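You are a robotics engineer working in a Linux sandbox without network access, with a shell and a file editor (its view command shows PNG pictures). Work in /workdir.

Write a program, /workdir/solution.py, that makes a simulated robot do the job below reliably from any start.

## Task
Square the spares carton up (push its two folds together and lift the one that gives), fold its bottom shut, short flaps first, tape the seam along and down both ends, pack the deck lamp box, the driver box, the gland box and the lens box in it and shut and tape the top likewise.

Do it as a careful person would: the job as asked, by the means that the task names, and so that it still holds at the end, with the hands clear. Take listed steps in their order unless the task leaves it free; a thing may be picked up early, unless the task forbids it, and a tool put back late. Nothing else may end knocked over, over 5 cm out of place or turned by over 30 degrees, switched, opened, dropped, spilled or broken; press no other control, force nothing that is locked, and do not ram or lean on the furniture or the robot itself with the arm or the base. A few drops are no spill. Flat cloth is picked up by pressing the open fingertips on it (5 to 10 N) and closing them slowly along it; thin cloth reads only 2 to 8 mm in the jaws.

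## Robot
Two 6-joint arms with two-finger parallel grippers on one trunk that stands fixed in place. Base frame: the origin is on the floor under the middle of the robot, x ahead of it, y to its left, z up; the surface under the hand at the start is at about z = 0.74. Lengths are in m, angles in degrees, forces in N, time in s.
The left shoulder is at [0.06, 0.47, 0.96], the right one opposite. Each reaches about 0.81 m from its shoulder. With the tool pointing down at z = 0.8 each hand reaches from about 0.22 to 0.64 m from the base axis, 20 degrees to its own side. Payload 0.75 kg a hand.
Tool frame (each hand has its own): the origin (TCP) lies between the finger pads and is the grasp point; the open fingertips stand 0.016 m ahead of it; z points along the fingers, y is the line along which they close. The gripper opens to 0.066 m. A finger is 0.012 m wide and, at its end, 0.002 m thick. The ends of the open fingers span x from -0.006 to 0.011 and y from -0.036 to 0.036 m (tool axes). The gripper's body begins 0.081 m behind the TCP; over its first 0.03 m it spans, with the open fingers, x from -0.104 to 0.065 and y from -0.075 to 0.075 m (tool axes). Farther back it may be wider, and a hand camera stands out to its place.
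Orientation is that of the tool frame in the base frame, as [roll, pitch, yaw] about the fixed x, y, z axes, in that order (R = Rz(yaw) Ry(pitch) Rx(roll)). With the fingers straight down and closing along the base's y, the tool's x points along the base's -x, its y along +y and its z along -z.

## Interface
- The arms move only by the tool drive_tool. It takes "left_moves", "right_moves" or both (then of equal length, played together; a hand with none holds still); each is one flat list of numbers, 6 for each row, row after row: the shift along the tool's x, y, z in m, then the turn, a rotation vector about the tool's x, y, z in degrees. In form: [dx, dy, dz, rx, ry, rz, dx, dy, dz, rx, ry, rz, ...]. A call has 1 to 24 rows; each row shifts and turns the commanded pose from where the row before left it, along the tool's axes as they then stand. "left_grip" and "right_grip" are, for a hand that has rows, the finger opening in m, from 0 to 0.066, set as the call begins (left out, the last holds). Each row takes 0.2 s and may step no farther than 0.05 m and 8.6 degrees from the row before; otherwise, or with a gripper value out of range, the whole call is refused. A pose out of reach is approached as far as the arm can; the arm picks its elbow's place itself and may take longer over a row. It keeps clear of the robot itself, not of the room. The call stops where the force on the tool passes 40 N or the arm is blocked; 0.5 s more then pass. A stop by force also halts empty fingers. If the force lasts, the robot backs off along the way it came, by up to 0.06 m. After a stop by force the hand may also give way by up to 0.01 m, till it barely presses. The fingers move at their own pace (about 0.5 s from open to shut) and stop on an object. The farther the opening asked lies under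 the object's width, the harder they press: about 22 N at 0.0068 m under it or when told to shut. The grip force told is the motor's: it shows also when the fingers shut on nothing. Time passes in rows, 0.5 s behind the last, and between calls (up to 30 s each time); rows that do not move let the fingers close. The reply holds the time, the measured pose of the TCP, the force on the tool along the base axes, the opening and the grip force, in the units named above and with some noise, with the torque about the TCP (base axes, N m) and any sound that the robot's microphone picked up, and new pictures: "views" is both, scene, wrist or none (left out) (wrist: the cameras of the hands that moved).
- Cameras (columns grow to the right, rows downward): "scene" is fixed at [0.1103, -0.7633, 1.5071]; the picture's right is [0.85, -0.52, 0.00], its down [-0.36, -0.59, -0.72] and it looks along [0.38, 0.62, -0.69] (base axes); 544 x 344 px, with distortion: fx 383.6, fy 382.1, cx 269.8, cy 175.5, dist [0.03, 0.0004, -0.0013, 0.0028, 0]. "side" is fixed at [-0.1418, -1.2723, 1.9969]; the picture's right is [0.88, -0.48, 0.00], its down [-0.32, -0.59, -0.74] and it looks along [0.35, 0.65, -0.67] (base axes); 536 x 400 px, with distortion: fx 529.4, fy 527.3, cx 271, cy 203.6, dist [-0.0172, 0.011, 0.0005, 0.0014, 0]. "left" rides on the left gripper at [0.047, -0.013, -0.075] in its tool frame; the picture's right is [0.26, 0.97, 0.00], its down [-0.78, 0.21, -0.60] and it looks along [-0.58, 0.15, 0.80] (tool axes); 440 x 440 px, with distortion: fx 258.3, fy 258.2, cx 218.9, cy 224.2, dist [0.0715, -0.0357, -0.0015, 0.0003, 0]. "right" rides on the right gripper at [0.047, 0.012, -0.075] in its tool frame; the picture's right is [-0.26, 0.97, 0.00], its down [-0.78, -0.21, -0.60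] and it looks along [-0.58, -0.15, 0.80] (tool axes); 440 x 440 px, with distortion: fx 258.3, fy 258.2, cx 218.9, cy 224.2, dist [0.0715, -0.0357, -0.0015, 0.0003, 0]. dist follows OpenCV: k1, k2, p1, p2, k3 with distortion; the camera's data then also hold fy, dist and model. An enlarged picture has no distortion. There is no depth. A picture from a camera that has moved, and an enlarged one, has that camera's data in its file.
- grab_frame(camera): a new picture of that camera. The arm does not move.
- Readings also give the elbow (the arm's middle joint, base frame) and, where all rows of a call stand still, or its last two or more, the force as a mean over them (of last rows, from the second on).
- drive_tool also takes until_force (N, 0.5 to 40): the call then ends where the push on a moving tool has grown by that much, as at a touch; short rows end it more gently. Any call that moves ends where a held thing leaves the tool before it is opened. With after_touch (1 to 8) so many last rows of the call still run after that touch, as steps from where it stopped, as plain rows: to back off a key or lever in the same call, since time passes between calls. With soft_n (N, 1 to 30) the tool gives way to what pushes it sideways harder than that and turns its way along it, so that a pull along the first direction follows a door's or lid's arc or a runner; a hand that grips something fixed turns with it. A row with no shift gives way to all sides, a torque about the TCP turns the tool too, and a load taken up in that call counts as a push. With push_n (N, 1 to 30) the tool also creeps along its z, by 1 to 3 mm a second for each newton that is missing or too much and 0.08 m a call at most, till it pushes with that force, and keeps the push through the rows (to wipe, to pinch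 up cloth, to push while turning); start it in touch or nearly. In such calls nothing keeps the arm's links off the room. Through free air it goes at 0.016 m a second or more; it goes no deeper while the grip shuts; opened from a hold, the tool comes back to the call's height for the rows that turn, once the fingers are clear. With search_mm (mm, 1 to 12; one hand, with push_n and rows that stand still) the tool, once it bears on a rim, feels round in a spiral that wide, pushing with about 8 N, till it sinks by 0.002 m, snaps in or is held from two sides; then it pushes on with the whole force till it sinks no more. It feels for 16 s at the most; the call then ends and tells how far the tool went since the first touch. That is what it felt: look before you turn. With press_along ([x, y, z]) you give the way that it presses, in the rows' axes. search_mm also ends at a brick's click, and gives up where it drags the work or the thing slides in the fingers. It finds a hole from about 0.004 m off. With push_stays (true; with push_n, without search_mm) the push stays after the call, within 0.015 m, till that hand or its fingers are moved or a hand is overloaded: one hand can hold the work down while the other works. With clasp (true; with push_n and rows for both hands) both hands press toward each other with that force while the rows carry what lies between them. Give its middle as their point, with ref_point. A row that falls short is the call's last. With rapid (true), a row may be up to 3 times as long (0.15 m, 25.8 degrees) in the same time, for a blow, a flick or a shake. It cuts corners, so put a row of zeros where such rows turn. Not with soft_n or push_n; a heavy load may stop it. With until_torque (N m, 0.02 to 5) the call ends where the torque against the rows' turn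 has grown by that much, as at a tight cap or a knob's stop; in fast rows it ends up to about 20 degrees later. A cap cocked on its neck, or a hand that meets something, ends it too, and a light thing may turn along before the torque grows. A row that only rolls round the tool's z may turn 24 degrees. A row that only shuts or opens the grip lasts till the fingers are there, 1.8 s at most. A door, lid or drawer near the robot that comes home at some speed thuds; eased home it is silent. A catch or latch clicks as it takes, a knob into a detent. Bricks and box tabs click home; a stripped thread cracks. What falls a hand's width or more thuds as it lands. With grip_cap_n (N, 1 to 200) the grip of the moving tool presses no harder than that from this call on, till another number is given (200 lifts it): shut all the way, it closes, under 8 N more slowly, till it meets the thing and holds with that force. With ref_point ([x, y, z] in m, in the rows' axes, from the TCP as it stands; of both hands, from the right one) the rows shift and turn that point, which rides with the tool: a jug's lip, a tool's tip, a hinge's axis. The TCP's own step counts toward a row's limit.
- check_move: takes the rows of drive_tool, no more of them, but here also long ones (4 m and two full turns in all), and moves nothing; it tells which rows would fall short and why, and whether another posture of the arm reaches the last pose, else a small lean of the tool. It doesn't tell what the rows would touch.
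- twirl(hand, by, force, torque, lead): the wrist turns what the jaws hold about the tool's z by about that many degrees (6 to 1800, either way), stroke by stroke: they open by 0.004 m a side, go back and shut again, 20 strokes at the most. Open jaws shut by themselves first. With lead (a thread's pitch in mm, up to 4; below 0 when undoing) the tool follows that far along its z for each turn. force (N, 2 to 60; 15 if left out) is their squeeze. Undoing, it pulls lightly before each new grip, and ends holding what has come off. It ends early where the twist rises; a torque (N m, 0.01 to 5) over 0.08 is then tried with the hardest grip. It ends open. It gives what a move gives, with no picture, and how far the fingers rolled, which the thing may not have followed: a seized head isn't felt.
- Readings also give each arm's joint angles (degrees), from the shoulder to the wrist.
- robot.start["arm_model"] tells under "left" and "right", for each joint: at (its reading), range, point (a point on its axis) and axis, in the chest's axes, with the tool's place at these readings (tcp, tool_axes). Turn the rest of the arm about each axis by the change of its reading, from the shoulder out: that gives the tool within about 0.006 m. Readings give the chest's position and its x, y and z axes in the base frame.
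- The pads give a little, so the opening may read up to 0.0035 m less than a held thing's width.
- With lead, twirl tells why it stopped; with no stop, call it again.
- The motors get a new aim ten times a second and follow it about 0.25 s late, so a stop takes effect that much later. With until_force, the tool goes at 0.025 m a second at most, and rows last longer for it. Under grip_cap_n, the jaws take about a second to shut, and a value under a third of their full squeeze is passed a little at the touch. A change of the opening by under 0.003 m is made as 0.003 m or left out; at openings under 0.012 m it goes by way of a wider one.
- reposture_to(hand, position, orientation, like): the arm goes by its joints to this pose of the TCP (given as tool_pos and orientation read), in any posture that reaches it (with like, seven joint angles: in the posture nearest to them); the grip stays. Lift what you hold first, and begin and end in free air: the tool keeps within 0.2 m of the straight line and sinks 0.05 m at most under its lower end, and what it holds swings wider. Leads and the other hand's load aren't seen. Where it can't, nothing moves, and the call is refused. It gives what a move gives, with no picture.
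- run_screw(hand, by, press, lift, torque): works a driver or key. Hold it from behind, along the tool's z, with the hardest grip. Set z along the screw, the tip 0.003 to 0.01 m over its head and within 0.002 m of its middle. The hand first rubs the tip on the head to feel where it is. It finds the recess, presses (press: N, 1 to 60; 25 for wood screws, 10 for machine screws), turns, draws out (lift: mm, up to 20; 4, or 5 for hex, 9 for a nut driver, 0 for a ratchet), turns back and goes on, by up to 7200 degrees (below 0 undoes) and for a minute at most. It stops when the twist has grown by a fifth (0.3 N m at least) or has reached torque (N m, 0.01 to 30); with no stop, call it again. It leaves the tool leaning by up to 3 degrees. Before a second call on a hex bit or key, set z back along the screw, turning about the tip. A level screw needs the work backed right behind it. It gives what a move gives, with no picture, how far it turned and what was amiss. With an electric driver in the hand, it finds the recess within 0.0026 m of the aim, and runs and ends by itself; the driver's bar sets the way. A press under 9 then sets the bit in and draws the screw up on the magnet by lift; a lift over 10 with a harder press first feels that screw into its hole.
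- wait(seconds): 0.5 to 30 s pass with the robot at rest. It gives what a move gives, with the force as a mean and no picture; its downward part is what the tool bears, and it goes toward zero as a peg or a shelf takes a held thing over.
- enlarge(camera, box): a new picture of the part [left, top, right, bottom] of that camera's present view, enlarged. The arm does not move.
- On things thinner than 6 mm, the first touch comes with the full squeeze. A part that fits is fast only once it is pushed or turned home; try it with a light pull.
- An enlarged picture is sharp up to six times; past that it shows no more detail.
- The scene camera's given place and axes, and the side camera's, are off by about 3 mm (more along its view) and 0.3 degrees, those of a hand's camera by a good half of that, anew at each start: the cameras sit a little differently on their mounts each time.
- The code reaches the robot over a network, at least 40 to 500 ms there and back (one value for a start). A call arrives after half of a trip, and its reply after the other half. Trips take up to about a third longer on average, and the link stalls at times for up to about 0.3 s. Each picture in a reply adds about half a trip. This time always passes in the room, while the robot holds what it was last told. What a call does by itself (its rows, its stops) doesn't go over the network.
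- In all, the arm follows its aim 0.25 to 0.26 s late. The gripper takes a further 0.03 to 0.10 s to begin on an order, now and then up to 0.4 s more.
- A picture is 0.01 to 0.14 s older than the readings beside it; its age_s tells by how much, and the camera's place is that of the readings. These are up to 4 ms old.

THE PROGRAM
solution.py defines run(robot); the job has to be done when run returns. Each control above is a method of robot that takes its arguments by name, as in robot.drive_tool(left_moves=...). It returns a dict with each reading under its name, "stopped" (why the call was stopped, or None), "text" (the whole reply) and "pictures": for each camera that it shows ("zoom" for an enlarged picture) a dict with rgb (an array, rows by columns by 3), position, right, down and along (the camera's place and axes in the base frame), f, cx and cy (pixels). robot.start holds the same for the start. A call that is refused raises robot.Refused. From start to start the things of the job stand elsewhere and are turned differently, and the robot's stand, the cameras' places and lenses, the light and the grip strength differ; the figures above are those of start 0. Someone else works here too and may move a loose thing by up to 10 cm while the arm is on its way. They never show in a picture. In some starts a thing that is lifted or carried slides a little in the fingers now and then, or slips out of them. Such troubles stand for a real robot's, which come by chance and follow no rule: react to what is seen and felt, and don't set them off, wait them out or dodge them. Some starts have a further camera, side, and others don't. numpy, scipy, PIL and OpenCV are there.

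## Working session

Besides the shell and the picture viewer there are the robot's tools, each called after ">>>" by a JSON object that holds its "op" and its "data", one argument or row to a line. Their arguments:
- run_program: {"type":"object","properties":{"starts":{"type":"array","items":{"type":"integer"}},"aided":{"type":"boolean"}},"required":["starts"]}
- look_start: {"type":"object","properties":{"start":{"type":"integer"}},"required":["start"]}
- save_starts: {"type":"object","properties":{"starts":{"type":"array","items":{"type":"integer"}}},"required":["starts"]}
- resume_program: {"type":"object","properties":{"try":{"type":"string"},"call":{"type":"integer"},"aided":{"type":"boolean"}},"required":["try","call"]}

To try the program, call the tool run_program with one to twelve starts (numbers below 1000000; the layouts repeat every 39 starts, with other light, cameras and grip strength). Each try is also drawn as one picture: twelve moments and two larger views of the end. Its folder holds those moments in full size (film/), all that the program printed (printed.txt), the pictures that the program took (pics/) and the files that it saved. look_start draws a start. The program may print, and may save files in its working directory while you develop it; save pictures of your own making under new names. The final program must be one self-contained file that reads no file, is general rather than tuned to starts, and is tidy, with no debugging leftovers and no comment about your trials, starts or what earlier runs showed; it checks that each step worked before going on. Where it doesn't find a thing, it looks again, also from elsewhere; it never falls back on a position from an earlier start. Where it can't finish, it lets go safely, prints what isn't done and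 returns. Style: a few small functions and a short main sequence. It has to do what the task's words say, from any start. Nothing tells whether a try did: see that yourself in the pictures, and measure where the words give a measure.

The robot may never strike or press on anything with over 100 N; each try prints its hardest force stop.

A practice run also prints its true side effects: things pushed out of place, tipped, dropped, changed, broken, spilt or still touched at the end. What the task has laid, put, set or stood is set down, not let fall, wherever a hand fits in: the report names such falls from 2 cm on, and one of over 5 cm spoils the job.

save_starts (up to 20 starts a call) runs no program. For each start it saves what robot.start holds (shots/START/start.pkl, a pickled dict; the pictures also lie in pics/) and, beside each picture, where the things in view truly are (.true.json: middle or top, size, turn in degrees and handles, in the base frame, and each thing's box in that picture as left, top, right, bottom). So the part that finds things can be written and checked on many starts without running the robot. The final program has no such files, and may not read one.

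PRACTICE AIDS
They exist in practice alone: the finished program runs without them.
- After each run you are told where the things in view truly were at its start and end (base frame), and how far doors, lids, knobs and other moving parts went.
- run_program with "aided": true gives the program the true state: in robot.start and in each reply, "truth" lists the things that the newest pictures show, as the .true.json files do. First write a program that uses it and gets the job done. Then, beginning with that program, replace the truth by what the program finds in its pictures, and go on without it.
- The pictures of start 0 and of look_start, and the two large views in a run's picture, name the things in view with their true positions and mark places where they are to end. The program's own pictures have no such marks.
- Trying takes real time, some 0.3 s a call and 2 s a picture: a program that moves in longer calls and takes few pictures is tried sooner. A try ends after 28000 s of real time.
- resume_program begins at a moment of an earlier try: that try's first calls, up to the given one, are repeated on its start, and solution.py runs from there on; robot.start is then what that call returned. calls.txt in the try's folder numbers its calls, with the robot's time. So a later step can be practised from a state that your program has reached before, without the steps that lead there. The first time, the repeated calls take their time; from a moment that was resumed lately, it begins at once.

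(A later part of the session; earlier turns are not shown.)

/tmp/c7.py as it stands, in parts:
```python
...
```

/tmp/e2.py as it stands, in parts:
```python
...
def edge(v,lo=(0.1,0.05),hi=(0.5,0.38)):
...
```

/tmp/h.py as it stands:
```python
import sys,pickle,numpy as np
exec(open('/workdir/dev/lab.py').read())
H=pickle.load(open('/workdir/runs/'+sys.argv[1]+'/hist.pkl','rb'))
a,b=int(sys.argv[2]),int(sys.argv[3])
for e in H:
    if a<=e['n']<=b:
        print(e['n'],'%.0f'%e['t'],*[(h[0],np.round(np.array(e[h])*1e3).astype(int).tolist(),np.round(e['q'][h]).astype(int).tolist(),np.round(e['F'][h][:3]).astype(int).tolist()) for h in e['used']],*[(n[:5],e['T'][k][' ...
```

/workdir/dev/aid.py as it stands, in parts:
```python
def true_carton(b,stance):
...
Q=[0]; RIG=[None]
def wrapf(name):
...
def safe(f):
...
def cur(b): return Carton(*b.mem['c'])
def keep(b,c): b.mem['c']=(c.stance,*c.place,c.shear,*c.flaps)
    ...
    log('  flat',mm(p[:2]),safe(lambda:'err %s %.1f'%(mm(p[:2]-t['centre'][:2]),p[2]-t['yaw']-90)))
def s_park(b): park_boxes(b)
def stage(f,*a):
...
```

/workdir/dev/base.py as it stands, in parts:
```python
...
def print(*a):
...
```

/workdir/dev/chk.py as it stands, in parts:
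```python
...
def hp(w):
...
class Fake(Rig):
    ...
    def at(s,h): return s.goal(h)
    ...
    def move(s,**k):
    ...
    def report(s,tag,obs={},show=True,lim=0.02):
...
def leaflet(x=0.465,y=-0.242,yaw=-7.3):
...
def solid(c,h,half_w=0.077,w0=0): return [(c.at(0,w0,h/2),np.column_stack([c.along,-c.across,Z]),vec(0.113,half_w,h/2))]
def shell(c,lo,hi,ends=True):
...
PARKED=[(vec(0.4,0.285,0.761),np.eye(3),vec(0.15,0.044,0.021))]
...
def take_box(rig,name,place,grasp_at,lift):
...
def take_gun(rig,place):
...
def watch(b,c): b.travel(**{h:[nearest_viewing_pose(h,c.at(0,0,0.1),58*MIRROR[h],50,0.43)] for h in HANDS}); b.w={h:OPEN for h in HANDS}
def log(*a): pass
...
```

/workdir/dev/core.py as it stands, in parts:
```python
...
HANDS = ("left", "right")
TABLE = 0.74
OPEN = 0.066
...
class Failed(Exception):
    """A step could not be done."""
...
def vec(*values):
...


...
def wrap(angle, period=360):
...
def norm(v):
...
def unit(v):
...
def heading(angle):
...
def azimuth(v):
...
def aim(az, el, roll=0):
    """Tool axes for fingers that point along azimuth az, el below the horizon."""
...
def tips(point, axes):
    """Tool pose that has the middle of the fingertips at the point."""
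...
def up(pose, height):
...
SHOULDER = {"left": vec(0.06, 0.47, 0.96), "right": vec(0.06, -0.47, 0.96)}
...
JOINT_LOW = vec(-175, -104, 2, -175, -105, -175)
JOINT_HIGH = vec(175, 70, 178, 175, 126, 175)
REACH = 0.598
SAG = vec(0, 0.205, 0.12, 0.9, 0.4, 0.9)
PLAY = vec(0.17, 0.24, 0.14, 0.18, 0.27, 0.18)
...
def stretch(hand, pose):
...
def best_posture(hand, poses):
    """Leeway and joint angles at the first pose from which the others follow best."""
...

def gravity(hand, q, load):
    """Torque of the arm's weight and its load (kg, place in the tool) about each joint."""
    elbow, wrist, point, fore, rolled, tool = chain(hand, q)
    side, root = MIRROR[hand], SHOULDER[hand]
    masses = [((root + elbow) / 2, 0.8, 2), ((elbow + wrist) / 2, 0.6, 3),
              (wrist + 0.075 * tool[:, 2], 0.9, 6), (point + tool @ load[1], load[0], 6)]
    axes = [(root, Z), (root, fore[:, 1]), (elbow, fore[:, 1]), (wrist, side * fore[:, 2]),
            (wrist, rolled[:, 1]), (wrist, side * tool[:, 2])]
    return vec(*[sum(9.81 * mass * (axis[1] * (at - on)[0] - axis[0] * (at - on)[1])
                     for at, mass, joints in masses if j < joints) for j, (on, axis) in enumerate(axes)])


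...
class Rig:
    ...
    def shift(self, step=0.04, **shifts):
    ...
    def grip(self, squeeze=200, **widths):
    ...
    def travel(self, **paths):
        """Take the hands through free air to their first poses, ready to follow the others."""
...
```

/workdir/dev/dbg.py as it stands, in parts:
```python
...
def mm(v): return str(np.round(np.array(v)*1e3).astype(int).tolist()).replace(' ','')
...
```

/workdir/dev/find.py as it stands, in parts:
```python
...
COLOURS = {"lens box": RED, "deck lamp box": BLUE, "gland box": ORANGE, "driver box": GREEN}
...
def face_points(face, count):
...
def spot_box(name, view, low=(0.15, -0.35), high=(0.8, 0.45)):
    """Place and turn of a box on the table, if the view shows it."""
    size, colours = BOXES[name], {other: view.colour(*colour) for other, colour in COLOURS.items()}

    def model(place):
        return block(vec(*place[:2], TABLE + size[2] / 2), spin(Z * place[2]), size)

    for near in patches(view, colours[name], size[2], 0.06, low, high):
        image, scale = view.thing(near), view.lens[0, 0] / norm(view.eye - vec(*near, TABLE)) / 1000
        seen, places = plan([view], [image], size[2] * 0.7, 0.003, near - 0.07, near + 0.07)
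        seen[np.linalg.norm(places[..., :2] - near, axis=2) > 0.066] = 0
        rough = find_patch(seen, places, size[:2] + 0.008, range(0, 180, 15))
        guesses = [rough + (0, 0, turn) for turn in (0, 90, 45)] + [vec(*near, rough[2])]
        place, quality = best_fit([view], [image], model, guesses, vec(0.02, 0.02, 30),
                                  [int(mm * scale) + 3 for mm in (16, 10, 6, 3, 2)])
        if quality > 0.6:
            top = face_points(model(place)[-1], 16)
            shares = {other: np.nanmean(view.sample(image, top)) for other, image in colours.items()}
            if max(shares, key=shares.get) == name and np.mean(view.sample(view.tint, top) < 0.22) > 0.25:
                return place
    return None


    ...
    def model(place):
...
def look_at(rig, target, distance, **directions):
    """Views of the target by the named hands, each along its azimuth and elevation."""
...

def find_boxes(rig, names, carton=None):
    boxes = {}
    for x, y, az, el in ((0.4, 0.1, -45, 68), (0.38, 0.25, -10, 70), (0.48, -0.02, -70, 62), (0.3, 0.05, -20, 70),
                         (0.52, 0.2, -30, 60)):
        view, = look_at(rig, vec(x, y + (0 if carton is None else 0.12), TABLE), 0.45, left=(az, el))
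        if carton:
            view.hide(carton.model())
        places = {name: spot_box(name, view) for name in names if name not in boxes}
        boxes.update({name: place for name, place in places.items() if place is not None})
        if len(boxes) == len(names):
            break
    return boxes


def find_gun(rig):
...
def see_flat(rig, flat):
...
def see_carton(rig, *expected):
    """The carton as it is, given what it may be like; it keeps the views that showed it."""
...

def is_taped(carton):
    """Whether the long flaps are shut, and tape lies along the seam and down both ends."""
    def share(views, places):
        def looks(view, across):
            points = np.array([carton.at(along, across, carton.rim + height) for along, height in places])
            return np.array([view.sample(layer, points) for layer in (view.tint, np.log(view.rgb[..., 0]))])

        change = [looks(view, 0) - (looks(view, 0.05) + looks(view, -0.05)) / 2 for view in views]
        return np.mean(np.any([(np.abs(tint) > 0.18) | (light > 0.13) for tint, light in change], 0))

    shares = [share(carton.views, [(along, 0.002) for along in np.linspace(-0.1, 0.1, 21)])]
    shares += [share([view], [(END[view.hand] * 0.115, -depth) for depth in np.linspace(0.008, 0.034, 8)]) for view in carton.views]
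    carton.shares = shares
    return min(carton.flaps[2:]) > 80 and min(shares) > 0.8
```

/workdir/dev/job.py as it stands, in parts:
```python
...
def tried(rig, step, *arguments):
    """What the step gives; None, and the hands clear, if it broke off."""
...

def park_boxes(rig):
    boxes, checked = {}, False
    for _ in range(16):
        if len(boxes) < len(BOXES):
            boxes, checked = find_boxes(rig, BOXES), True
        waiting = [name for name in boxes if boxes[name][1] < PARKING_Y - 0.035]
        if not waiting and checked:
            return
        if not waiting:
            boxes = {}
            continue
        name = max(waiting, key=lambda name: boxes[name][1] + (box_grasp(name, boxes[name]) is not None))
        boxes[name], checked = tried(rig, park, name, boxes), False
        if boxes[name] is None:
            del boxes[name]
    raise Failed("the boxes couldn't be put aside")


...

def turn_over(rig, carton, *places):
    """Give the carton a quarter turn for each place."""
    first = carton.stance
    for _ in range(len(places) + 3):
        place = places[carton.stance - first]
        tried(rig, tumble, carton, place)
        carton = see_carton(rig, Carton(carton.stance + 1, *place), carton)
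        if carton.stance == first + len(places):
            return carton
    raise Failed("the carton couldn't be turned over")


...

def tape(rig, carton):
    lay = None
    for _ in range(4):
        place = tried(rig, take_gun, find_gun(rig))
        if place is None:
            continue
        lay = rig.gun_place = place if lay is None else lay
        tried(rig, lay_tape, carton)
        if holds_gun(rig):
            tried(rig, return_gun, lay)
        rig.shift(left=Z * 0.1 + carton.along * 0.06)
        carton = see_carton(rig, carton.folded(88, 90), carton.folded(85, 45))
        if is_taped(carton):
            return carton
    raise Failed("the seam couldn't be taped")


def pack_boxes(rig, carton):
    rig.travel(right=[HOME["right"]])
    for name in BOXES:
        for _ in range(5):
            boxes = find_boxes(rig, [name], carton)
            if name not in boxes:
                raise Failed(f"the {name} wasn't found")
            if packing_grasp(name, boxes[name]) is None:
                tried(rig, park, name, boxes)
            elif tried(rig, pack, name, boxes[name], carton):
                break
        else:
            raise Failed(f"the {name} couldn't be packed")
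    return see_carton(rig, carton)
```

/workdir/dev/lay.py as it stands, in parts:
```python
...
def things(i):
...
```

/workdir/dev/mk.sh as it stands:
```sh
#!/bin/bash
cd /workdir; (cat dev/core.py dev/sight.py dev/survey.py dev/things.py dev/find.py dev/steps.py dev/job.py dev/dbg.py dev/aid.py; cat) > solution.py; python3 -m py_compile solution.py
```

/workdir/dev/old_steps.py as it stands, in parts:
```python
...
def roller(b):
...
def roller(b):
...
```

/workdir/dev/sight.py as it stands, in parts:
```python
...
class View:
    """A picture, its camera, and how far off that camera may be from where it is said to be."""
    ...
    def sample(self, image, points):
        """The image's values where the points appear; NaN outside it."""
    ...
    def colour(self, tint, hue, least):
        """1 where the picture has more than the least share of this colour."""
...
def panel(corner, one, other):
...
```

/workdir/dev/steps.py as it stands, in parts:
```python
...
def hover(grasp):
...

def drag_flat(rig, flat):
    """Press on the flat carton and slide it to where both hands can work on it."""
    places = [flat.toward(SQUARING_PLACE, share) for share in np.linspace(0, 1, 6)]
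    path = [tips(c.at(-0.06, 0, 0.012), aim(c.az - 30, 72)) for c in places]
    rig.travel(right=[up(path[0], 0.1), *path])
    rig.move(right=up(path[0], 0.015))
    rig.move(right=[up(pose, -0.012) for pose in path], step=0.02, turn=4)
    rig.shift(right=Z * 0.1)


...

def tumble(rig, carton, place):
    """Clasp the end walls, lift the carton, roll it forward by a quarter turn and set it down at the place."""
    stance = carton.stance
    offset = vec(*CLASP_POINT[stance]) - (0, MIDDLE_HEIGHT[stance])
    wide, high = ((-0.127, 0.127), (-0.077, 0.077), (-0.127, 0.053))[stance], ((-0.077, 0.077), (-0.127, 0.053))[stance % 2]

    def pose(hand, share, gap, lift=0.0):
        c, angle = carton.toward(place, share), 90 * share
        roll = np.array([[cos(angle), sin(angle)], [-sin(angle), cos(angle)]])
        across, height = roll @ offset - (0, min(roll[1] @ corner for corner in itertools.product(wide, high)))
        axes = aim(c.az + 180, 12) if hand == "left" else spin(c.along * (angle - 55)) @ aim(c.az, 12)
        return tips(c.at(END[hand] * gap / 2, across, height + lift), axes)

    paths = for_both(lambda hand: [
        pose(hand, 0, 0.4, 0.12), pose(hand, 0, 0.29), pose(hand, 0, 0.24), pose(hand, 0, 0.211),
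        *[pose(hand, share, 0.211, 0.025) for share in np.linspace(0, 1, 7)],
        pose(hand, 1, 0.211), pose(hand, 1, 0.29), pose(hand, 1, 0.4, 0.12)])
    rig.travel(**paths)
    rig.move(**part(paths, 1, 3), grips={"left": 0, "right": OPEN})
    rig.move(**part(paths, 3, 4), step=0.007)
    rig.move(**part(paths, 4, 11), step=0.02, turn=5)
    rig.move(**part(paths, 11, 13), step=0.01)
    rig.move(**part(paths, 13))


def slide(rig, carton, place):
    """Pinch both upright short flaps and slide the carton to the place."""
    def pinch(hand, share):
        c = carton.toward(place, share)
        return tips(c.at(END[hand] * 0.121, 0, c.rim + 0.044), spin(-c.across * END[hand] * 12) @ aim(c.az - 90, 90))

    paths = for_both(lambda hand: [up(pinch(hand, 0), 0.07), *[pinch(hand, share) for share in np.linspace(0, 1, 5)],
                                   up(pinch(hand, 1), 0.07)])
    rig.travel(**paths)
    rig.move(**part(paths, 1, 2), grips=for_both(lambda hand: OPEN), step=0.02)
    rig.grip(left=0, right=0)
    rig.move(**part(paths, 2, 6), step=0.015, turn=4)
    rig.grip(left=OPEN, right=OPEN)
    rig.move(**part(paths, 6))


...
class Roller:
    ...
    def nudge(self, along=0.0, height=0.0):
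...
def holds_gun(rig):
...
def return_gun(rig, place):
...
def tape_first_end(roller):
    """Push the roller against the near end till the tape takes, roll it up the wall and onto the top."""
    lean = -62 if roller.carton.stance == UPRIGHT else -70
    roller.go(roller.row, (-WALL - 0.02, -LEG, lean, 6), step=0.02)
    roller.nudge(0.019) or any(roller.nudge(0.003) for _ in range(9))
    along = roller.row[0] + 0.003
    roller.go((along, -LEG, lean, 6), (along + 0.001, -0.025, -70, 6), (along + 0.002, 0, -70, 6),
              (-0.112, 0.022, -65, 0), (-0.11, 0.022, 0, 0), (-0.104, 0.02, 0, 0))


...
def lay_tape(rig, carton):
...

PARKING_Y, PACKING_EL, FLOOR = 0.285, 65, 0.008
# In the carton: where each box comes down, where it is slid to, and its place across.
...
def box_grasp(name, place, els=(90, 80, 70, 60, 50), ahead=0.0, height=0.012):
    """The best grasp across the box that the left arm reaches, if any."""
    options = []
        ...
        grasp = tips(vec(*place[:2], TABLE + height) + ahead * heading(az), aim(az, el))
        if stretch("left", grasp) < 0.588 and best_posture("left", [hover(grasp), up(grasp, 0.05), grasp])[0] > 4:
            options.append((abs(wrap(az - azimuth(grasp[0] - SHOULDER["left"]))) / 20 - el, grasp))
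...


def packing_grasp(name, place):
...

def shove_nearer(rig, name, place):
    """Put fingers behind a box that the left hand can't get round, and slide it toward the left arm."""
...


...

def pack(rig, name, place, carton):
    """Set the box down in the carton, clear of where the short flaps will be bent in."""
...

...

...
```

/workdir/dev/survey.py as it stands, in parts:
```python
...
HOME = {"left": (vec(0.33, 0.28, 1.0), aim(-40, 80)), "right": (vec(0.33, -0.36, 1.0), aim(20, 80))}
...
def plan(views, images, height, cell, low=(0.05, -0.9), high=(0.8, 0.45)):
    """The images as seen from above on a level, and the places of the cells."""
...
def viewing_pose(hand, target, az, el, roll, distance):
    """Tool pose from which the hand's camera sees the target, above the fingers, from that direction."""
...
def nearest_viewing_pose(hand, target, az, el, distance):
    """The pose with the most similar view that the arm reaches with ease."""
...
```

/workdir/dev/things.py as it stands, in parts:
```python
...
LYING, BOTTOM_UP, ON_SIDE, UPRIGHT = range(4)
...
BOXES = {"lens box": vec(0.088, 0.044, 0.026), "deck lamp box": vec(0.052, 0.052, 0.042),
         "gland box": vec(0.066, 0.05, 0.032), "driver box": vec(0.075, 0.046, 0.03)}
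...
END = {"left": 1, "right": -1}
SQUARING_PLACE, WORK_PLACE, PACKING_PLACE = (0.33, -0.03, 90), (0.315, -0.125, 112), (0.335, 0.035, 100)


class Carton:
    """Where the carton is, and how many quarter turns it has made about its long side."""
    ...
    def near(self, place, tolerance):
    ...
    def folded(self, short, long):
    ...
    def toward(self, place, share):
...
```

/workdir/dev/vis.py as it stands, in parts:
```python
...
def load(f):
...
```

```bash
cd /workdir; (python3 /tmp/c7.py 0.375 "[-0.11,-0.1]" "[119,122]" > /tmp/o0 & python3 /tmp/c7.py 0.345 "[-0.115]" "[114,117]" > /tmp/o6; wait); cat /tmp/o0 /tmp/o6; cat > /tmp/c8.py <<'E'
exec(open('/workdir/dev/chk.py').read())
pl=vec(0.232,0.226,13)
g=box_grasp('gland box',pl); print(g)
H=hp(OPEN)
for az in (13,193):
  for el in (100,90,80,70,60):
    g=tips(vec(*pl[:2],TABLE+0.012),aim(az,el)); P=H@g[1].T+g[0]; d=np.abs(P-vec(-0.12,0,0.79))-vec(0.3,0.65,0.04); d=np.linalg.norm(np.maximum(d,0),axis=1)
    print(az,el,'%.0f'%(d.min()*1e3),H[d.argmin()],best_posture('left',[hover(g),up(g,0.05),g]))
xs=sorted((t['centre'][0],t['centre'][1],t['yaw'],n,s) for s in range(39) for n,t in things(s).items() if n in BOXES); print(*xs[:10],sep='\n')
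E
python3 /tmp/c8.py; python3 /tmp/h.py 073_start26 34 47
```

```text
0.375 -0.11 119 lj27 lr10 rj30 rr63 | lj14 lr11 rj20 rr46 | lj14 lr11 rj27 rr73 | lj23 lr35 rj39 rr99 | lj7 lr20 rj15 rr50 | lj7 lr20 rj20 rr73
0.375 -0.11 122 lj27 lr19 rj27 rr56 | lj18 lr23 rj24 rr62 | lj18 lr23 rj27 rr73 | lj23 lr45 rj37 rr91 | lj11 lr32 rj18 rr66 | lj11 lr32 rj23 rr73
0.375 -0.1 119 lj29 lr16 rj30 rr59 | lj16 lr17 rj17 rr36 | lj16 lr17 rj27 rr73 | lj24 lr41 rj38 rr95 | lj9 lr26 rj13 rr40 | lj9 lr26 rj19 rr73
0.375 -0.1 122 lj29 lr26 rj27 rr52 | lj19 lr29 rj21 rr52 | lj19 lr29 rj27 rr73 | lj25 lr51 rj37 rr87 | lj12 lr39 rj16 rr56 | lj12 lr39 rj22 rr73
0.345 -0.115 114 lj28 lr10 rj36 rr98 | lj13 lr9 rj15 rr27 | lj13 lr9 rj23 rr73 | lj21 lr35 rj45 rr137 | lj7 lr18 rj10 rr30 | lj7 lr18 rj10 rr73
0.345 -0.115 117 lj30 lr20 rj34 rr92 | lj17 lr21 rj19 rr42 | lj17 lr21 rj25 rr73 | lj24 lr45 rj44 rr130 | lj10 lr31 rj14 rr45 | lj10 lr31 rj13 rr73
(array([0.232, 0.226, 0.768]), array([[-0.974, -0.225,  0.   ],
       [-0.225,  0.974,  0.   ],
       [-0.   ,  0.   , -1.   ]]))
13 100 16 [ 0.031  0.059 -0.025] (np.float64(26.82883942880335), array([ 46.313,   4.411, 122.775,  10.103,  58.357,  53.587]))
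13 90 9 [ 0.031  0.059 -0.056] (np.float64(25.823282455693743), array([ 54.819,   0.12 , 127.271,  -0.   ,  52.609,  67.819]))
13 80 0 [ 0.056 -0.024 -0.072] (np.float64(26.60745140643735), array([ 64.486,  -1.851, 130.793, -12.864,  49.59 ,  85.72 ]))
13 70 0 [ 0.04  -0.024 -0.08 ] (np.float64(25.55321336886746), array([ 74.604,  -1.036, 133.144, -26.428,  50.156, 105.114]))
13 60 0 [ 0.012 -0.006 -0.076] (np.float64(25.375680876398008), array([ 84.246,   2.666, 134.171, -37.844,  53.946, 122.924]))
193 100 2 [-0.024 -0.059 -0.066] (np.float64(26.60745140643735), array([ 64.486,  -1.851, 130.793, -12.864,  49.59 , -94.28 ]))
193 90 15 [-0.024 -0.059 -0.056] (np.float64(25.823282455693743), array([  54.819,    0.12 ,  127.271,    0.   ,   52.609, -112.181]))
193 80 23 [-0.024 -0.059 -0.025] (np.float64(26.82883942880335), array([  46.313,    4.411,  122.775,   10.103,   58.357, -126.413]))
193 70 30 [-0.024 -0.059 -0.025] (np.float64(27.049679009932078), array([  39.276,   10.426,  117.502,   17.276,   65.636, -136.772]))
193 60 38 [-0.006 -0.038  0.016] (np.float64(25.010242626454527), array([  33.694,   17.619,  111.632,   22.29 ,   73.597, -144.025]))
(0.22, 0.06, -149.0, 'gland box', 38)
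(0.225, 0.043, 113.0, 'driver box', 17)
(0.232, 0.228, -76.0, 'gland box', 26)
(0.235, 0.212, -87.0, 'gland box', 17)
(0.239, 0.1, -5.0, 'deck lamp box', 4)
(0.241, 0.052, 103.0, 'deck lamp box', 36)
(0.241, 0.115, -102.0, 'lens box', 29)
(0.269, 0.015, -114.0, 'deck lamp box', 34)
(0.272, 0.139, 100.0, 'gland box', 8)
(0.279, 0.043, -140.0, 'gland box', 20)
34 69 ('l', [241, 229, 876], [55, 0, 128, -4, 51, 65], [1, -1, 2])
36 72 ('l', [232, 224, 770], [56, 17, 132, -4, 30, 66], [0, -2, 2])
37 73 ('l', [231, 224, 769], [56, 18, 132, -4, 29, 66], [0, -2, 2])
38 75 ('l', [230, 225, 769], [57, 18, 132, -4, 30, 66], [-1, 2, -1])
39 76 ('r', [331, -358, 998], [23, -17, 121, -1, 67, 3], [1, -1, 3])
40 79 ('l', [234, 224, 934], [57, -5, 121, -4, 65, 67], [0, 0, -4])
41 81 ('r', [325, -357, 1160], [24, -17, 89, -1, 98, 4], [-4, -2, -4])
42 83 ('l', [291, 212, 1064], [46, 12, 76, 5, 114, -2], [-4, 4, -3])
44 88 ('l', [240, 227, 877], [56, 0, 127, -4, 52, 66], [1, -2, 2])
46 90 ('l', [233, 224, 770], [56, 18, 132, -4, 30, 66], [1, -2, 2])
47 92 ('l', [230, 225, 769], [57, 18, 132, -5, 30, 67], [-1, 2, -2])
```

```bash
cd /workdir; cat > /tmp/e3.py <<'E'
exec(open('/workdir/dev/chk.py').read())
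L=pickle.load(open('/workdir/runs/073_start5/look033.pkl','rb')) if 0 else __import__('pickle').load(open('/workdir/runs/073_start5/look033.pkl','rb'))
v=View(L['pic']); m=np.ones((440,440),np.float32)
cv2.fillPoly(m,[np.array([(0,125),(138,135),(135,160),(0,420)]),np.array([(305,175),(440,255),(440,440),(345,440),(288,200)])],0); m[:6]=m[-6:]=0; m[:,:6]=m[:,-6:]=0
CA=np.column_stack([(0.26,0.97,0),(-0.78,0.21,-0.6),(-0.58,0.15,0.8)])
def vis(x,y,az,el,d,pts):
    p=viewing_pose('left',vec(x,y,TABLE),az,el,0,d)
    if stretch('left',p)>0.583 or best_posture('left',[p])[0]<5: return None
    v.eye=p[0]+p[1]@vec(0.047,-0.013,-0.075); v.axes=p[1]@CA
    ring=np.array([0.05*heading(a) for a in range(0,360,45)])
    return (np.nan_to_num(v.sample(m,pts[:,None]+ring))>0.5).all(1)
B=np.array([t['centre'] for s in range(39) for n,t in things(s).items() if n in BOXES]); B[:,2]=0.77
row=np.array([(x,0.285,0.77) for x in np.arange(0.26,0.62,0.02)])
R=[];Q=[]
for o in itertools.product((0.36,0.4,0.44,0.48,0.52),(-0.05,0,0.05,0.1,0.15,0.2,0.25),(-90,-75,-60,-45,-30,-15,0),(62,70,78),(0.42,0.48)):
    a=vis(*o,B)
    if a is None: continue
    R.append((a.mean(),o,a)); Q.append((vis(*o,row).mean(),a.mean(),o))
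R.sort(key=lambda r:-r[0]); print([(round(r[0],2),r[1]) for r in R[:8]])
Q.sort(reverse=True); print(*[(round(q[0],2),round(q[1],2),q[2]) for q in Q[:14]],sep='\n')
print(vis(0.4,0.1,-45,68,0.45,B).mean())
E
python3 /tmp/e3.py | sed 's/np.float64//g'
```

```text
[((0.93), (0.36, 0.15, -45, 62, 0.48)), ((0.93), (0.36, 0.2, -60, 62, 0.48)), ((0.92), (0.36, 0.15, -60, 62, 0.48)), ((0.92), (0.44, 0.25, -90, 62, 0.48)), ((0.91), (0.36, 0.1, -15, 62, 0.48)), ((0.91), (0.36, 0.2, -75, 62, 0.48)), ((0.91), (0.36, 0.2, -45, 62, 0.48)), ((0.91), (0.4, 0.15, -60, 62, 0.48))]
((1.0), (0.86), (0.36, 0.25, -45, 62, 0.48))
((1.0), (0.84), (0.36, 0.2, -30, 62, 0.48))
((1.0), (0.81), (0.36, 0.2, -30, 70, 0.48))
((1.0), (0.8), (0.4, 0.25, -45, 62, 0.48))
((1.0), (0.79), (0.4, 0.2, -30, 70, 0.48))
((1.0), (0.79), (0.4, 0.2, -30, 62, 0.48))
((1.0), (0.79), (0.36, 0.25, -30, 62, 0.48))
((1.0), (0.78), (0.36, 0.2, -30, 62, 0.42))
((1.0), (0.74), (0.4, 0.2, -30, 62, 0.42))
((1.0), (0.72), (0.44, 0.2, -30, 70, 0.48))
((1.0), (0.72), (0.36, 0.25, -30, 70, 0.48))
((1.0), (0.72), (0.44, 0.2, -30, 62, 0.48))
((1.0), (0.72), (0.4, 0.25, -45, 70, 0.48))
((1.0), (0.72), (0.36, 0.25, -45, 70, 0.48))
0.782051282051282
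```

```bash
cd /workdir; python3 - <<'E'
import re
def sub(f,a,b):
    s=open('dev/'+f).read(); assert a in s,(f,a); open('dev/'+f,'w').write(s.replace(a,b))
sub('things.py','''SQUARING_PLACE, WORK_PLACE, PACKING_PLACE = (0.33, -0.03, 90), (0.315, -0.125, 112), (0.335, 0.035, 100)
''','''PARKING_Y = 0.285


class Places:
    """Where the work is done: x, y and the carton's heading; farther out where the table's edge is."""

    def __init__(self, edge):
        out = max(edge - 0.18, 0) / 2
        self.squaring, self.bottom_up, self.on_side, self.upright, self.packing = out * X + (
            (0.33, -0.03, 90), (0.335, -0.05, 90), (0.355, -0.06, 95), (0.335, -0.04, 95), (0.335, 0.035, 100))
        self.taping = vec(0.315, -0.125, 112) + out * vec(1, 0.3, 160)
        self.parking = np.arange(max(edge + 0.045, 0.285), 0.605, 0.002)
''')
sub('find.py','''        if quality > 0.6:
            top = face_points(model(place)[-1], 16)
            shares = {other: np.nanmean(view.sample(image, top)) for other, image in colours.items()}
''','''        top = face_points(model(place)[-1], 16)
        if quality > 0.6 and np.isfinite(view.sample(image, 1.2 * top - 0.2 * top.mean(0))).mean() > 0.95:
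            shares = {other: np.mean(view.sample(colour, top)) for other, colour in colours.items()}
''')
sub('find.py','''def find_boxes(rig, names, carton=None):
    boxes = {}
    for x, y, az, el in ((0.4, 0.1, -45, 68), (0.38, 0.25, -10, 70), (0.48, -0.02, -70, 62), (0.3, 0.05, -20, 70),
                         (0.52, 0.2, -30, 60)):
        view, = look_at(rig, vec(x, y + (0 if carton is None else 0.12), TABLE), 0.45, left=(az, el))
''','''def find_table_edge(rig):
    """How far ahead the table begins."""
    for y, az in ((0.15, -50), (0.25, -20), (0.1, -75)):
        view, = look_at(rig, vec(0.36, y, TABLE), 0.48, left=(az, 62))
        seen, places = plan([view], [view.tint], 0, 0.004, (0.11, 0.12), (0.4, 0.38))
        rise = np.convolve(np.median(np.nan_to_num(seen), 0), np.repeat((0.2, -0.2), 5), "valid")
        if rise.max() > 0.12:
            return places[0, rise.argmax() + 5, 0] - 0.002
    raise Failed("the table's edge wasn't found")


def find_boxes(rig, names, carton=None):
    boxes, sights = {}, [(0.36, 0.15, -50), (0.36, 0.25, -45), (0.48, 0.05, -60), (0.44, 0.25, -15), (0.3, 0.05, -20),
                         (0.42, -0.08, -75), (0.52, 0.2, -35)]
    for x, y, az in sights[1:] + sights[:1] if carton else sights:
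        view, = look_at(rig, vec(x, y, TABLE), 0.48, left=(az, 62))
''')
sub('find.py','''def is_taped(carton):''','''def boxes_inside(rig, carton):
    """The boxes whose colours show inside the open carton."""
    floor = face_points(panel(carton.at(-0.09, -0.06, 0.035), 0.18 * carton.along, 0.12 * carton.across), 40)
    found = set()
    for az, el in ((-60, 88), (-20, 82), (-80, 80)):
        view, = look_at(rig, carton.at(0, 0, 0.03), 0.44, left=(az, el))
        shares = {name: np.nanmean(view.sample(view.colour(*colour), floor)) for name, colour in COLOURS.items()}
        rig.shares = shares
        found |= {name for name, share in shares.items() if share > 0.012}
        if len(found) == len(BOXES):
            break
    return found


def is_taped(carton):''')
sub('steps.py','''def drag_flat(rig, flat):''','''def drag_flat(rig, flat, place):''')
sub('steps.py','flat.toward(SQUARING_PLACE, share)','flat.toward(place, share)')
sub('steps.py','PARKING_Y, PACKING_EL, FLOOR = 0.285, 65, 0.008','PACKING_EL, FLOOR, EASY_SPOT = 65, 0.008, vec(0.42, 0.15)')
sub('steps.py','''        if stretch("left", grasp) < 0.588 and best_posture("left", [hover(grasp), up(grasp, 0.05), grasp])[0] > 4:''',
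'''        if within_reach("left", [hover(grasp), up(grasp, 0.05), grasp]):''')
s=open('dev/steps.py').read()
i=s.index('def shove_nearer'); j=s.index('def pack(')
s=s[:i]+'''def drag_box(rig, name, place):
    """Press on a box that the left hand can't get round, and slide it toward a spot where it can."""
    way = vec(*(EASY_SPOT - place[:2]), 0)
    start = vec(*place[:2], TABLE + BOXES[name][2]) - 0.005 * unit(way)
    points = [start + share * way * min(1, 0.14 / norm(way)) for share in (0, 0.5, 1)]
    for el, hand, inward in itertools.product((70, 60, 50, 44, 38), HANDS, (False, True)):
        path = [tips(point, aim(190 if inward else azimuth(point - SHOULDER[hand]), el)) for point in points]
        path = [up(path[0], 0.08), up(path[0], 0.012), *[up(pose, -0.009) for pose in path], up(path[-1], 0.09)]
        if within_reach(hand, path):
            rig.travel(**{hand: path})
            rig.move(**{hand: path[1:5]}, step=0.012, grips={hand: 0.018})
            rig.move(**{hand: path[5]})
            return rig.travel(right=[HOME["right"]])
    raise Failed(f"the {name} is out of reach")


def park(rig, name, boxes, places):
    """Stand the box out of the carton's way, by the left arm; gives its new place."""
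    if box_grasp(name, boxes[name]) is None:
        return drag_box(rig, name, boxes[name])
    grasp = take_box(rig, name, boxes[name], box_grasp, 0.08)
    x = max(places.parking, key=lambda x: min([0.08] + [norm((x, PARKING_Y) - place[:2])
                                                        for other, place in boxes.items() if other != name]))
    put = tips(vec(x, PARKING_Y, TABLE + 0.013), aim(-90, -np.degrees(np.arcsin(np.clip(grasp[1][2, 2], -1, 1)))))
    rig.move(left=up(grasp, 0.08))
    rig.travel(left=[up(put, 0.08), put])
    rig.move(left=[up(put, 0.015), put], step=0.015)
    rig.grip(left=OPEN)
    rig.move(left=up(put, 0.1))
    return vec(x, PARKING_Y, 90)


'''+s[j:]
s=s.replace('''    roller.nudge(0.019) or any(roller.nudge(0.003) for _ in range(9))
''','''    for push in (0.019, *[0.003] * 9):
        if roller.nudge(push):
            break
''')
open('dev/steps.py','w').write(s)
sub('core.py','''def gravity(hand, q, load):''','''def within_reach(hand, poses):
    """Whether the arm can follow the poses, with its hand clear of the robot's own front edge."""
    corners = np.concatenate([point + HAND_CORNERS @ axes.T for point, axes in poses])
    return (max(stretch(hand, pose) for pose in poses) < REACH - 0.008 and best_posture(hand, poses)[0] > 4
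            and np.hypot(*np.maximum(corners[:, ::2] - BODY_EDGE, 0).T).min() > 0.02)


def gravity(hand, q, load):''')
sub('core.py','''REACH = 0.598
''','''REACH, BODY_EDGE = 0.598, vec(0.18, 0.83)
HAND_CORNERS = np.array(list(itertools.product((-0.025, 0.045), (-0.062, 0.062), (-0.075, -0.05, -0.025))))
''')
s=open('dev/job.py').read()
i=s.index('def park_boxes'); j=s.index('def turn_over')
s=s[:i]+'''def park_boxes(rig, places):
    """Clear the table's middle; the boxes are looked for anew after any trouble, and at the end."""
    for _ in range(10):
        boxes = find_boxes(rig, BOXES)
        waiting = [name for name in boxes if boxes[name][1] < PARKING_Y - 0.035]
        if not waiting:
            return
        for name in sorted(waiting, key=lambda name: (box_grasp(name, boxes[name]) is None, -boxes[name][1])):
            boxes[name] = tried(rig, park, name, boxes, places)
            if boxes[name] is None:
                break
    raise Failed("the boxes couldn't be put aside")


def open_up(rig, flat, place):
    for _ in range(7):
        flat = see_flat(rig, flat)
        if not flat.near(place, (0.012, 0.025, 6)):
            tried(rig, drag_flat, flat, place)
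            flat = Carton(LYING, *place)
            continue
        tried(rig, square_up, flat)
        carton = see_carton(rig, *[Carton(LYING, *flat.place, shear) for shear in (0, -40, -70, -86)])
        if abs(carton.shear) < 12:
            return carton
    raise Failed("the carton couldn't be squared up")


'''+s[j:]
i=s.index('def tape(')
s=s[:i]+'''def tape(rig, carton):
    home = None
    for _ in range(4):
        place = tried(rig, take_gun, find_gun(rig))
        if place is None:
            continue
        home = place if home is None else home
        tried(rig, lay_tape, carton)
        if holds_gun(rig):
            tried(rig, return_gun, home)
        rig.shift(left=Z * 0.1 + carton.along * 0.06)
        carton = see_carton(rig, carton.folded(88, 90), carton.folded(85, 45))
        if is_taped(carton):
            return carton
    raise Failed("the seam couldn't be taped")


def pack_boxes(rig, carton, places):
    rig.travel(right=[HOME["right"]])
    missing = list(BOXES)
    for _ in range(3):
        for name in missing:
            for _ in range(5):
                boxes = find_boxes(rig, [name], carton)
                if name in boxes and packing_grasp(name, boxes[name]) is None:
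                    tried(rig, park, name, find_boxes(rig, missing[missing.index(name):], carton) | boxes, places)
                elif name not in boxes or tried(rig, pack, name, boxes[name], carton):
                    break
        inside = boxes_inside(rig, carton)
        missing, carton = [name for name in BOXES if name not in inside], see_carton(rig, carton)
        if not missing:
            return carton
    raise Failed(f"the {' and the '.join(missing)} couldn't be packed")
'''
open('dev/job.py','w').write(s)
s=open('dev/aid.py').read()
i=s.index('def s_park')
s=s[:i]+'''def PL(b): return Places(b.mem['edge'])
def s_park(b): b.mem['edge']=find_table_edge(b); log('  edge %.3f'%b.mem['edge']); park_boxes(b,PL(b))
def stage(f,*a):
    def s(b): keep(b,f(b,cur(b),*[getattr(PL(b),n) if n else PL(b) for n in a]))
    s.__name__=f.__name__; return s
@wrapf('boxes_inside')
def _(f,b,c):
    r=f(b,c); log('  inside#%d'%b.n,len(r),np.round(list(b.shares.values()),3)); return r
def s_packed(b):
    c=true_carton(b,UPRIGHT)
    for m in BOXES:
        d=vec(*b.T[m]['centre'])-c.at(0,0,0); log('   ',m[:4],mm((d@c.along,d@c.across,d[2])),round(wrap(b.T[m]['yaw']-c.az,90)),b.T[m]['tilt'])
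ALL=[s_cal,s_park,stage(open_up,'squaring'),stage(turn_over,'bottom_up'),stage(bring,'taping'),stage(fold_shut),stage(tape),
     stage(turn_over,'on_side','upright'),stage(bring,'packing'),stage(pack_boxes,''),lambda b:safe(lambda:s_packed(b)),stage(bring,'taping'),stage(fold_shut),stage(tape)]
'''
open('dev/aid.py','w').write(s)
E
cat > /tmp/c1.py <<'E'
exec(open('/workdir/dev/chk.py').read())
e=float(sys.argv[1]); P=Places(e)
b=Fake(); O={'boxes':PARKED}
if e<0.19: O['leaf']=leaflet()
def do(tag,f,*a,**obs):
    try: f(b,*a)
    except Failed as e: print(tag,'FAILED',e,'k',b.k)
    b.notes=[n.split('[')[0] for n in b.notes]; b.report(tag,{**O,**obs},lim=0.012) if b.S else 0
A=Carton(LYING,*P.squaring); do('watch',watch,A); do('square',square_up,A);do('watch',watch,A); do('tumble',tumble,A,P.bottom_up)
B=Carton(BOTTOM_UP,*P.bottom_up); do('watch',watch,B,c=solid(B,0.254))
do('slide',slide,B,P.taping); B=Carton(BOTTOM_UP,*P.taping); do('watch',watch,B,c=solid(B,0.254))
def seam(b,B):
    G=vec(0.26+e,-0.6,15); take_gun(b,G); lay_tape(b,B); return_gun(b,G); b.shift(left=Z*0.1+B.along*0.06)
def shut(B):
    do('short',fold_short_flaps,B,c=shell(B,0,B.rim+0.076,False)); do('watch',watch,B,c=solid(B,B.rim+0.076))
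    do('long',fold_long_flaps,B,c=solid(B,B.rim)); do('watch',watch,B,c=solid(B,B.rim+0.054))
    do('tape',seam,B); do('watch',watch,B,c=solid(B,B.rim))
shut(B)
do('tumble',tumble,B,P.on_side); C=Carton(ON_SIDE,*P.on_side); do('watch',watch,C,c=solid(C,0.154,0.09,-0.037))
do('tumble',tumble,C,P.upright); D=Carton(UPRIGHT,*P.upright); do('watch',watch,D,c=solid(D,0.18)); do('slide',slide,D,P.packing); D=Carton(UPRIGHT,*P.packing); do('watch',watch,D,c=solid(D,0.18))
b.travel(right=[HOME['right']]); O={}
def pk(b,n,*a): b.travel(left=[nearest_viewing_pose('left',vec(0.36,0.25,TABLE),-45,62,0.48)]); pack(b,n,*a)
for n,x in zip(BOXES,P.parking[0]+vec(0,0.24,0.08,0.16)): do('pack',pk,n,vec(x,0.285,90),D,wall=shell(D,0,0.103),flap=shell(D,0.103,0.179))
for az,el in ((-60, 88), (-20, 82), (-80, 80)):
    v=nearest_viewing_pose('left',D.at(0,0,0.03),az,el,0.44); print('inside',v[0]+v[1]@vec(0.047,-0.013,-0.075)-D.at(0,0,0.03))
do('watch',watch,D,c=solid(D,0.18))
do('slide',slide,D,P.taping); D=Carton(UPRIGHT,*P.taping); do('watch',watch,D,c=solid(D,0.18))
shut(D)
E
python3 /tmp/c1.py 0.17 > /tmp/o0 2>&1 & python3 /tmp/c1.py 0.305 > /tmp/o6 2>&1; wait; grep -v "^watch *t[0-9]* *$" /tmp/o0 | cut -c1-250; echo; grep -v "^watch *t[0-9]* *$" /tmp/o6 | cut -c1-250
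```

```text
square     t30 Ltip-table -6@6; Lhand-boxes 7@7; Rtip-table -7@3; Rhand-platform 4@3
tumble     t18 l joint 9@3; Lhand-boxes 9@3 jump r k1 
watch      t6  jump r k1 
slide      t11 
short      t17 Lhand-c 3@3; Rhand-c 3@3
long       t15 Ltip-c 5@3; Rtip-c 6@3
tape       t106 Rtip-table 5@2; gun-table -3@36 jump r k1  jump r k4  jump r k5  jump r k32  jump r k33  jump r k34 
watch      t6  jump r k1 
tumble     t20 r joint 6@2 jump l k1  jump r k2 
watch      t6  jump l k1  jump r k2 
tumble     t18 Lhand-boxes 11@6 jump l k1  jump r k2 
watch      t6  jump l k1  jump r k2 
slide      t11 
pack       t21 Ltip-table 10@4; Lhand-wall 5@8; Lhand-flap -3@8
pack       t20 Lhand-wall 10@7; Lhand-flap 5@9
pack       t20 Lhand-wall 5@7; Lhand-flap -2@7
pack       t22 Lhand-wall 3@7; Lhand-flap -3@7
inside [-0.097  0.167  0.396]
inside [-0.142  0.051  0.414]
inside [-0.037  0.203  0.389]
slide      t12 
short      t17 Lhand-c 3@3; Rhand-c 3@3
long       t15 Ltip-c 5@3; Rtip-c 6@3
tape       t105 l joint 9@21; r joint 4@16; Rtip-table 5@2; Rhand-platform 6@24; gun-table -3@36 jump r k1  jump r k4  jump r k5  jump r k32  jump r k33  jump r k34 
watch      t6  jump r k1 

square     t30 Ltip-table -6@6; Lhand-boxes 7@7; Rtip-table -7@3
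tumble     t19 Lhand-boxes 9@3 jump r k1 
watch      t6  jump r k1 
slide      t12 
short      t17 Lhand-c 3@3; Rhand-c 3@3
long       t15 Ltip-c 5@3; Rtip-c 6@3
tape       t106 r reach 5@3; Rtip-table 5@37; gun-table -3@36 jump r k1  jump r k4  jump r k5  jump r k32  jump r k33  jump r k34 
watch      t6  jump r k1 
tumble     t20 r joint -1@2 jump l k1  jump r k2 
watch      t6  jump l k1  jump r k2 
tumble     t19 Lhand-boxes 11@6 jump r k1 
watch      t6  jump r k1 
slide      t11 
pack       t21 Ltip-table 10@4; Lhand-wall 5@8; Lhand-flap -3@8
pack       t21 l reach 8@5; Lhand-wall 10@7; Lhand-flap 5@7
pack       t20 l reach 8@5; Lhand-wall 5@7; Lhand-flap -2@7
pack       t23 l reach 9@5; Lhand-wall 3@7; Lhand-flap -3@7
inside [-0.097  0.167  0.396]
inside [-0.142  0.051  0.414]
inside [-0.037  0.203  0.389]
slide      t12 
short      t17 Lhand-c 3@3; Rhand-c 3@3
long       t15 Ltip-c 5@3; Rtip-c 6@3
tape       t105 l joint 11@21; r reach 5@3; Rtip-table 5@37; Rhand-platform 6@24; gun-table -3@36 jump r k1  jump r k4  jump r k5  jump r k32  jump r k33  jump r k34 
watch      t6  jump r k1 
```

```bash
cd /workdir; cat > /tmp/c9.py <<'E'
exec(open('/workdir/dev/chk.py').read())
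src=open('/workdir/dev/steps.py').read(); src=src[src.index('def tumble'):src.index('def slide')]
for off,el,far in itertools.product((55,45,65),(12,),(0.4,)):
  exec(src.replace('angle - 55','angle - %d'%off))
  for e in (0.17,0.24,0.305):
    P=Places(e); o=[]
    for c,to in ((Carton(0,*P.squaring),P.bottom_up),(Carton(1,*P.taping),P.on_side),(Carton(2,*P.on_side),P.upright)):
        b=Fake(); watch(b,c); b.S=[]; tumble(b,c,to); Qr=np.array([q['right'] for q,_,_,k in b.S if k>=b.k-4]); m=np.minimum(Qr-JOINT_LOW,JOINT_HIGH-Qr); i,j=np.unravel_index(m.argmin(),m.shape)
        r=b.report('',show=False)
        o.append('j%d %.0f@%d/%d q%.0f plat%.0f tab%.0f'%(j+1,m.min(),i,len(m),Qr[i,j],1e3*min(r['Rhand-platform'][0],r['Rarm-platform'][0]),1e3*min(r['Rhand-table'][0],r['Rarm-table'][0])))
    print(off,e,' | '.join(o))
E
python3 /tmp/c9.py
```

```text
55 0.17 j5 19@39/40 q-86 plat59 tab26 | j5 9@0/45 q-96 plat131 tab27 | j5 18@41/42 q-87 plat78 tab23
55 0.24 j5 18@42/43 q-87 plat82 tab26 | j5 6@0/45 q-99 plat161 tab27 | j5 17@41/42 q-88 plat100 tab23
55 0.305 j5 17@40/41 q-88 plat106 tab26 | j5 1@0/45 q-104 plat173 tab27 | j5 16@42/43 q-89 plat128 tab23
45 0.17 j5 17@38/39 q-88 plat67 tab34 | j5 9@0/45 q-96 plat132 tab21 | j5 16@42/43 q-89 plat91 tab17
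45 0.24 j5 16@41/42 q-89 plat97 tab34 | j5 6@0/45 q-99 plat165 tab21 | j5 15@41/42 q-90 plat121 tab17
45 0.305 j5 15@39/40 q-90 plat128 tab34 | j5 1@0/45 q-104 plat170 tab21 | j5 14@42/43 q-91 plat148 tab17
65 0.17 j5 20@3/41 q-85 plat41 tab20 | j5 8@0/45 q-97 plat115 tab27 | j5 20@40/41 q-85 plat56 tab20
65 0.24 j5 20@40/41 q-85 plat59 tab20 | j5 5@0/45 q-100 plat155 tab27 | j5 19@41/42 q-86 plat80 tab20
65 0.305 j5 20@41/42 q-85 plat86 tab20 | j5 1@0/45 q-104 plat172 tab27 | j5 18@42/43 q-87 plat110 tab20
```

```bash
cd /workdir; cat > /tmp/c9.py <<'E'
exec(open('/workdir/dev/chk.py').read())
src=open('/workdir/dev/steps.py').read(); src=src[src.index('def tumble'):src.index('def slide')]
for el,far in ((12,0.4),(12,0.34),(25,0.4),(25,0.36),(35,0.36)):
  exec(src.replace('lift=0.0)','lift=0.0,el=12)').replace('aim(c.az, 12)','aim(c.az, el)').replace('0.4, 0.12)','%g, 0.12,%d)'%(far,el)))
  for e in (0.17,0.305):
    P=Places(e); o=[]
    for c,to in ((Carton(0,*P.squaring),P.bottom_up),(Carton(1,*P.taping),P.on_side),(Carton(2,*P.on_side),P.upright)):
        b=Fake(); watch(b,c); b.S=[]; tumble(b,c,to); Qr=np.array([q['right'] for q,_,_,k in b.S if k>=b.k-4]); m=np.minimum(Qr-JOINT_LOW,JOINT_HIGH-Qr); i,j=np.unravel_index(m.argmin(),m.shape)
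        r=b.report('',{'leaf':leaflet()},show=False)
        o.append('j%d %.0f@%d/%d q%.0f plat%.0f leaf%.0f'%(j+1,m.min(),i,len(m),Qr[i,j],1e3*min(r['Rhand-platform'][0],r['Rarm-platform'][0]),1e3*min(r['Rhand-leaf'][0],r['Rarm-leaf'][0])))
    print(el,far,e,' | '.join(o))
E
python3 /tmp/c9.py
```

```text
12 0.4 0.17 j5 19@39/40 q-86 plat59 leaf78 | j5 9@0/45 q-96 plat131 leaf28 | j5 18@41/42 q-87 plat78 leaf35
12 0.4 0.305 j5 17@40/41 q-88 plat106 leaf25 | j5 1@0/45 q-104 plat173 leaf-20 | j5 16@42/43 q-89 plat128 leaf-19
12 0.34 0.17 j5 22@41/42 q-83 plat59 leaf78 | j5 11@0/45 q-94 plat131 leaf28 | j5 21@41/42 q-84 plat78 leaf35
12 0.34 0.305 j5 21@41/42 q-84 plat106 leaf25 | j5 3@0/45 q-102 plat173 leaf-20 | j5 19@42/43 q-86 plat128 leaf-19
25 0.4 0.17 j5 19@39/40 q-86 plat59 leaf78 | j5 16@3/45 q-89 plat131 leaf28 | j5 20@40/41 q-85 plat78 leaf35
25 0.4 0.305 j5 17@40/41 q-88 plat106 leaf25 | j5 8@3/45 q-97 plat173 leaf-20 | j5 16@42/43 q-89 plat128 leaf-19
25 0.36 0.17 j5 22@40/41 q-83 plat59 leaf78 | j5 16@3/45 q-89 plat131 leaf28 | j5 22@42/43 q-83 plat78 leaf35
25 0.36 0.305 j5 19@40/41 q-86 plat106 leaf25 | j5 8@3/45 q-97 plat173 leaf-20 | j5 18@42/43 q-87 plat128 leaf-19
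35 0.36 0.17 j5 20@41/42 q-85 plat59 leaf78 | j5 16@3/45 q-89 plat131 leaf28 | j5 21@41/42 q-84 plat78 leaf35
35 0.36 0.305 j5 17@41/42 q-88 plat106 leaf25 | j5 8@3/45 q-97 plat173 leaf-20 | j5 17@42/43 q-88 plat128 leaf-19
```

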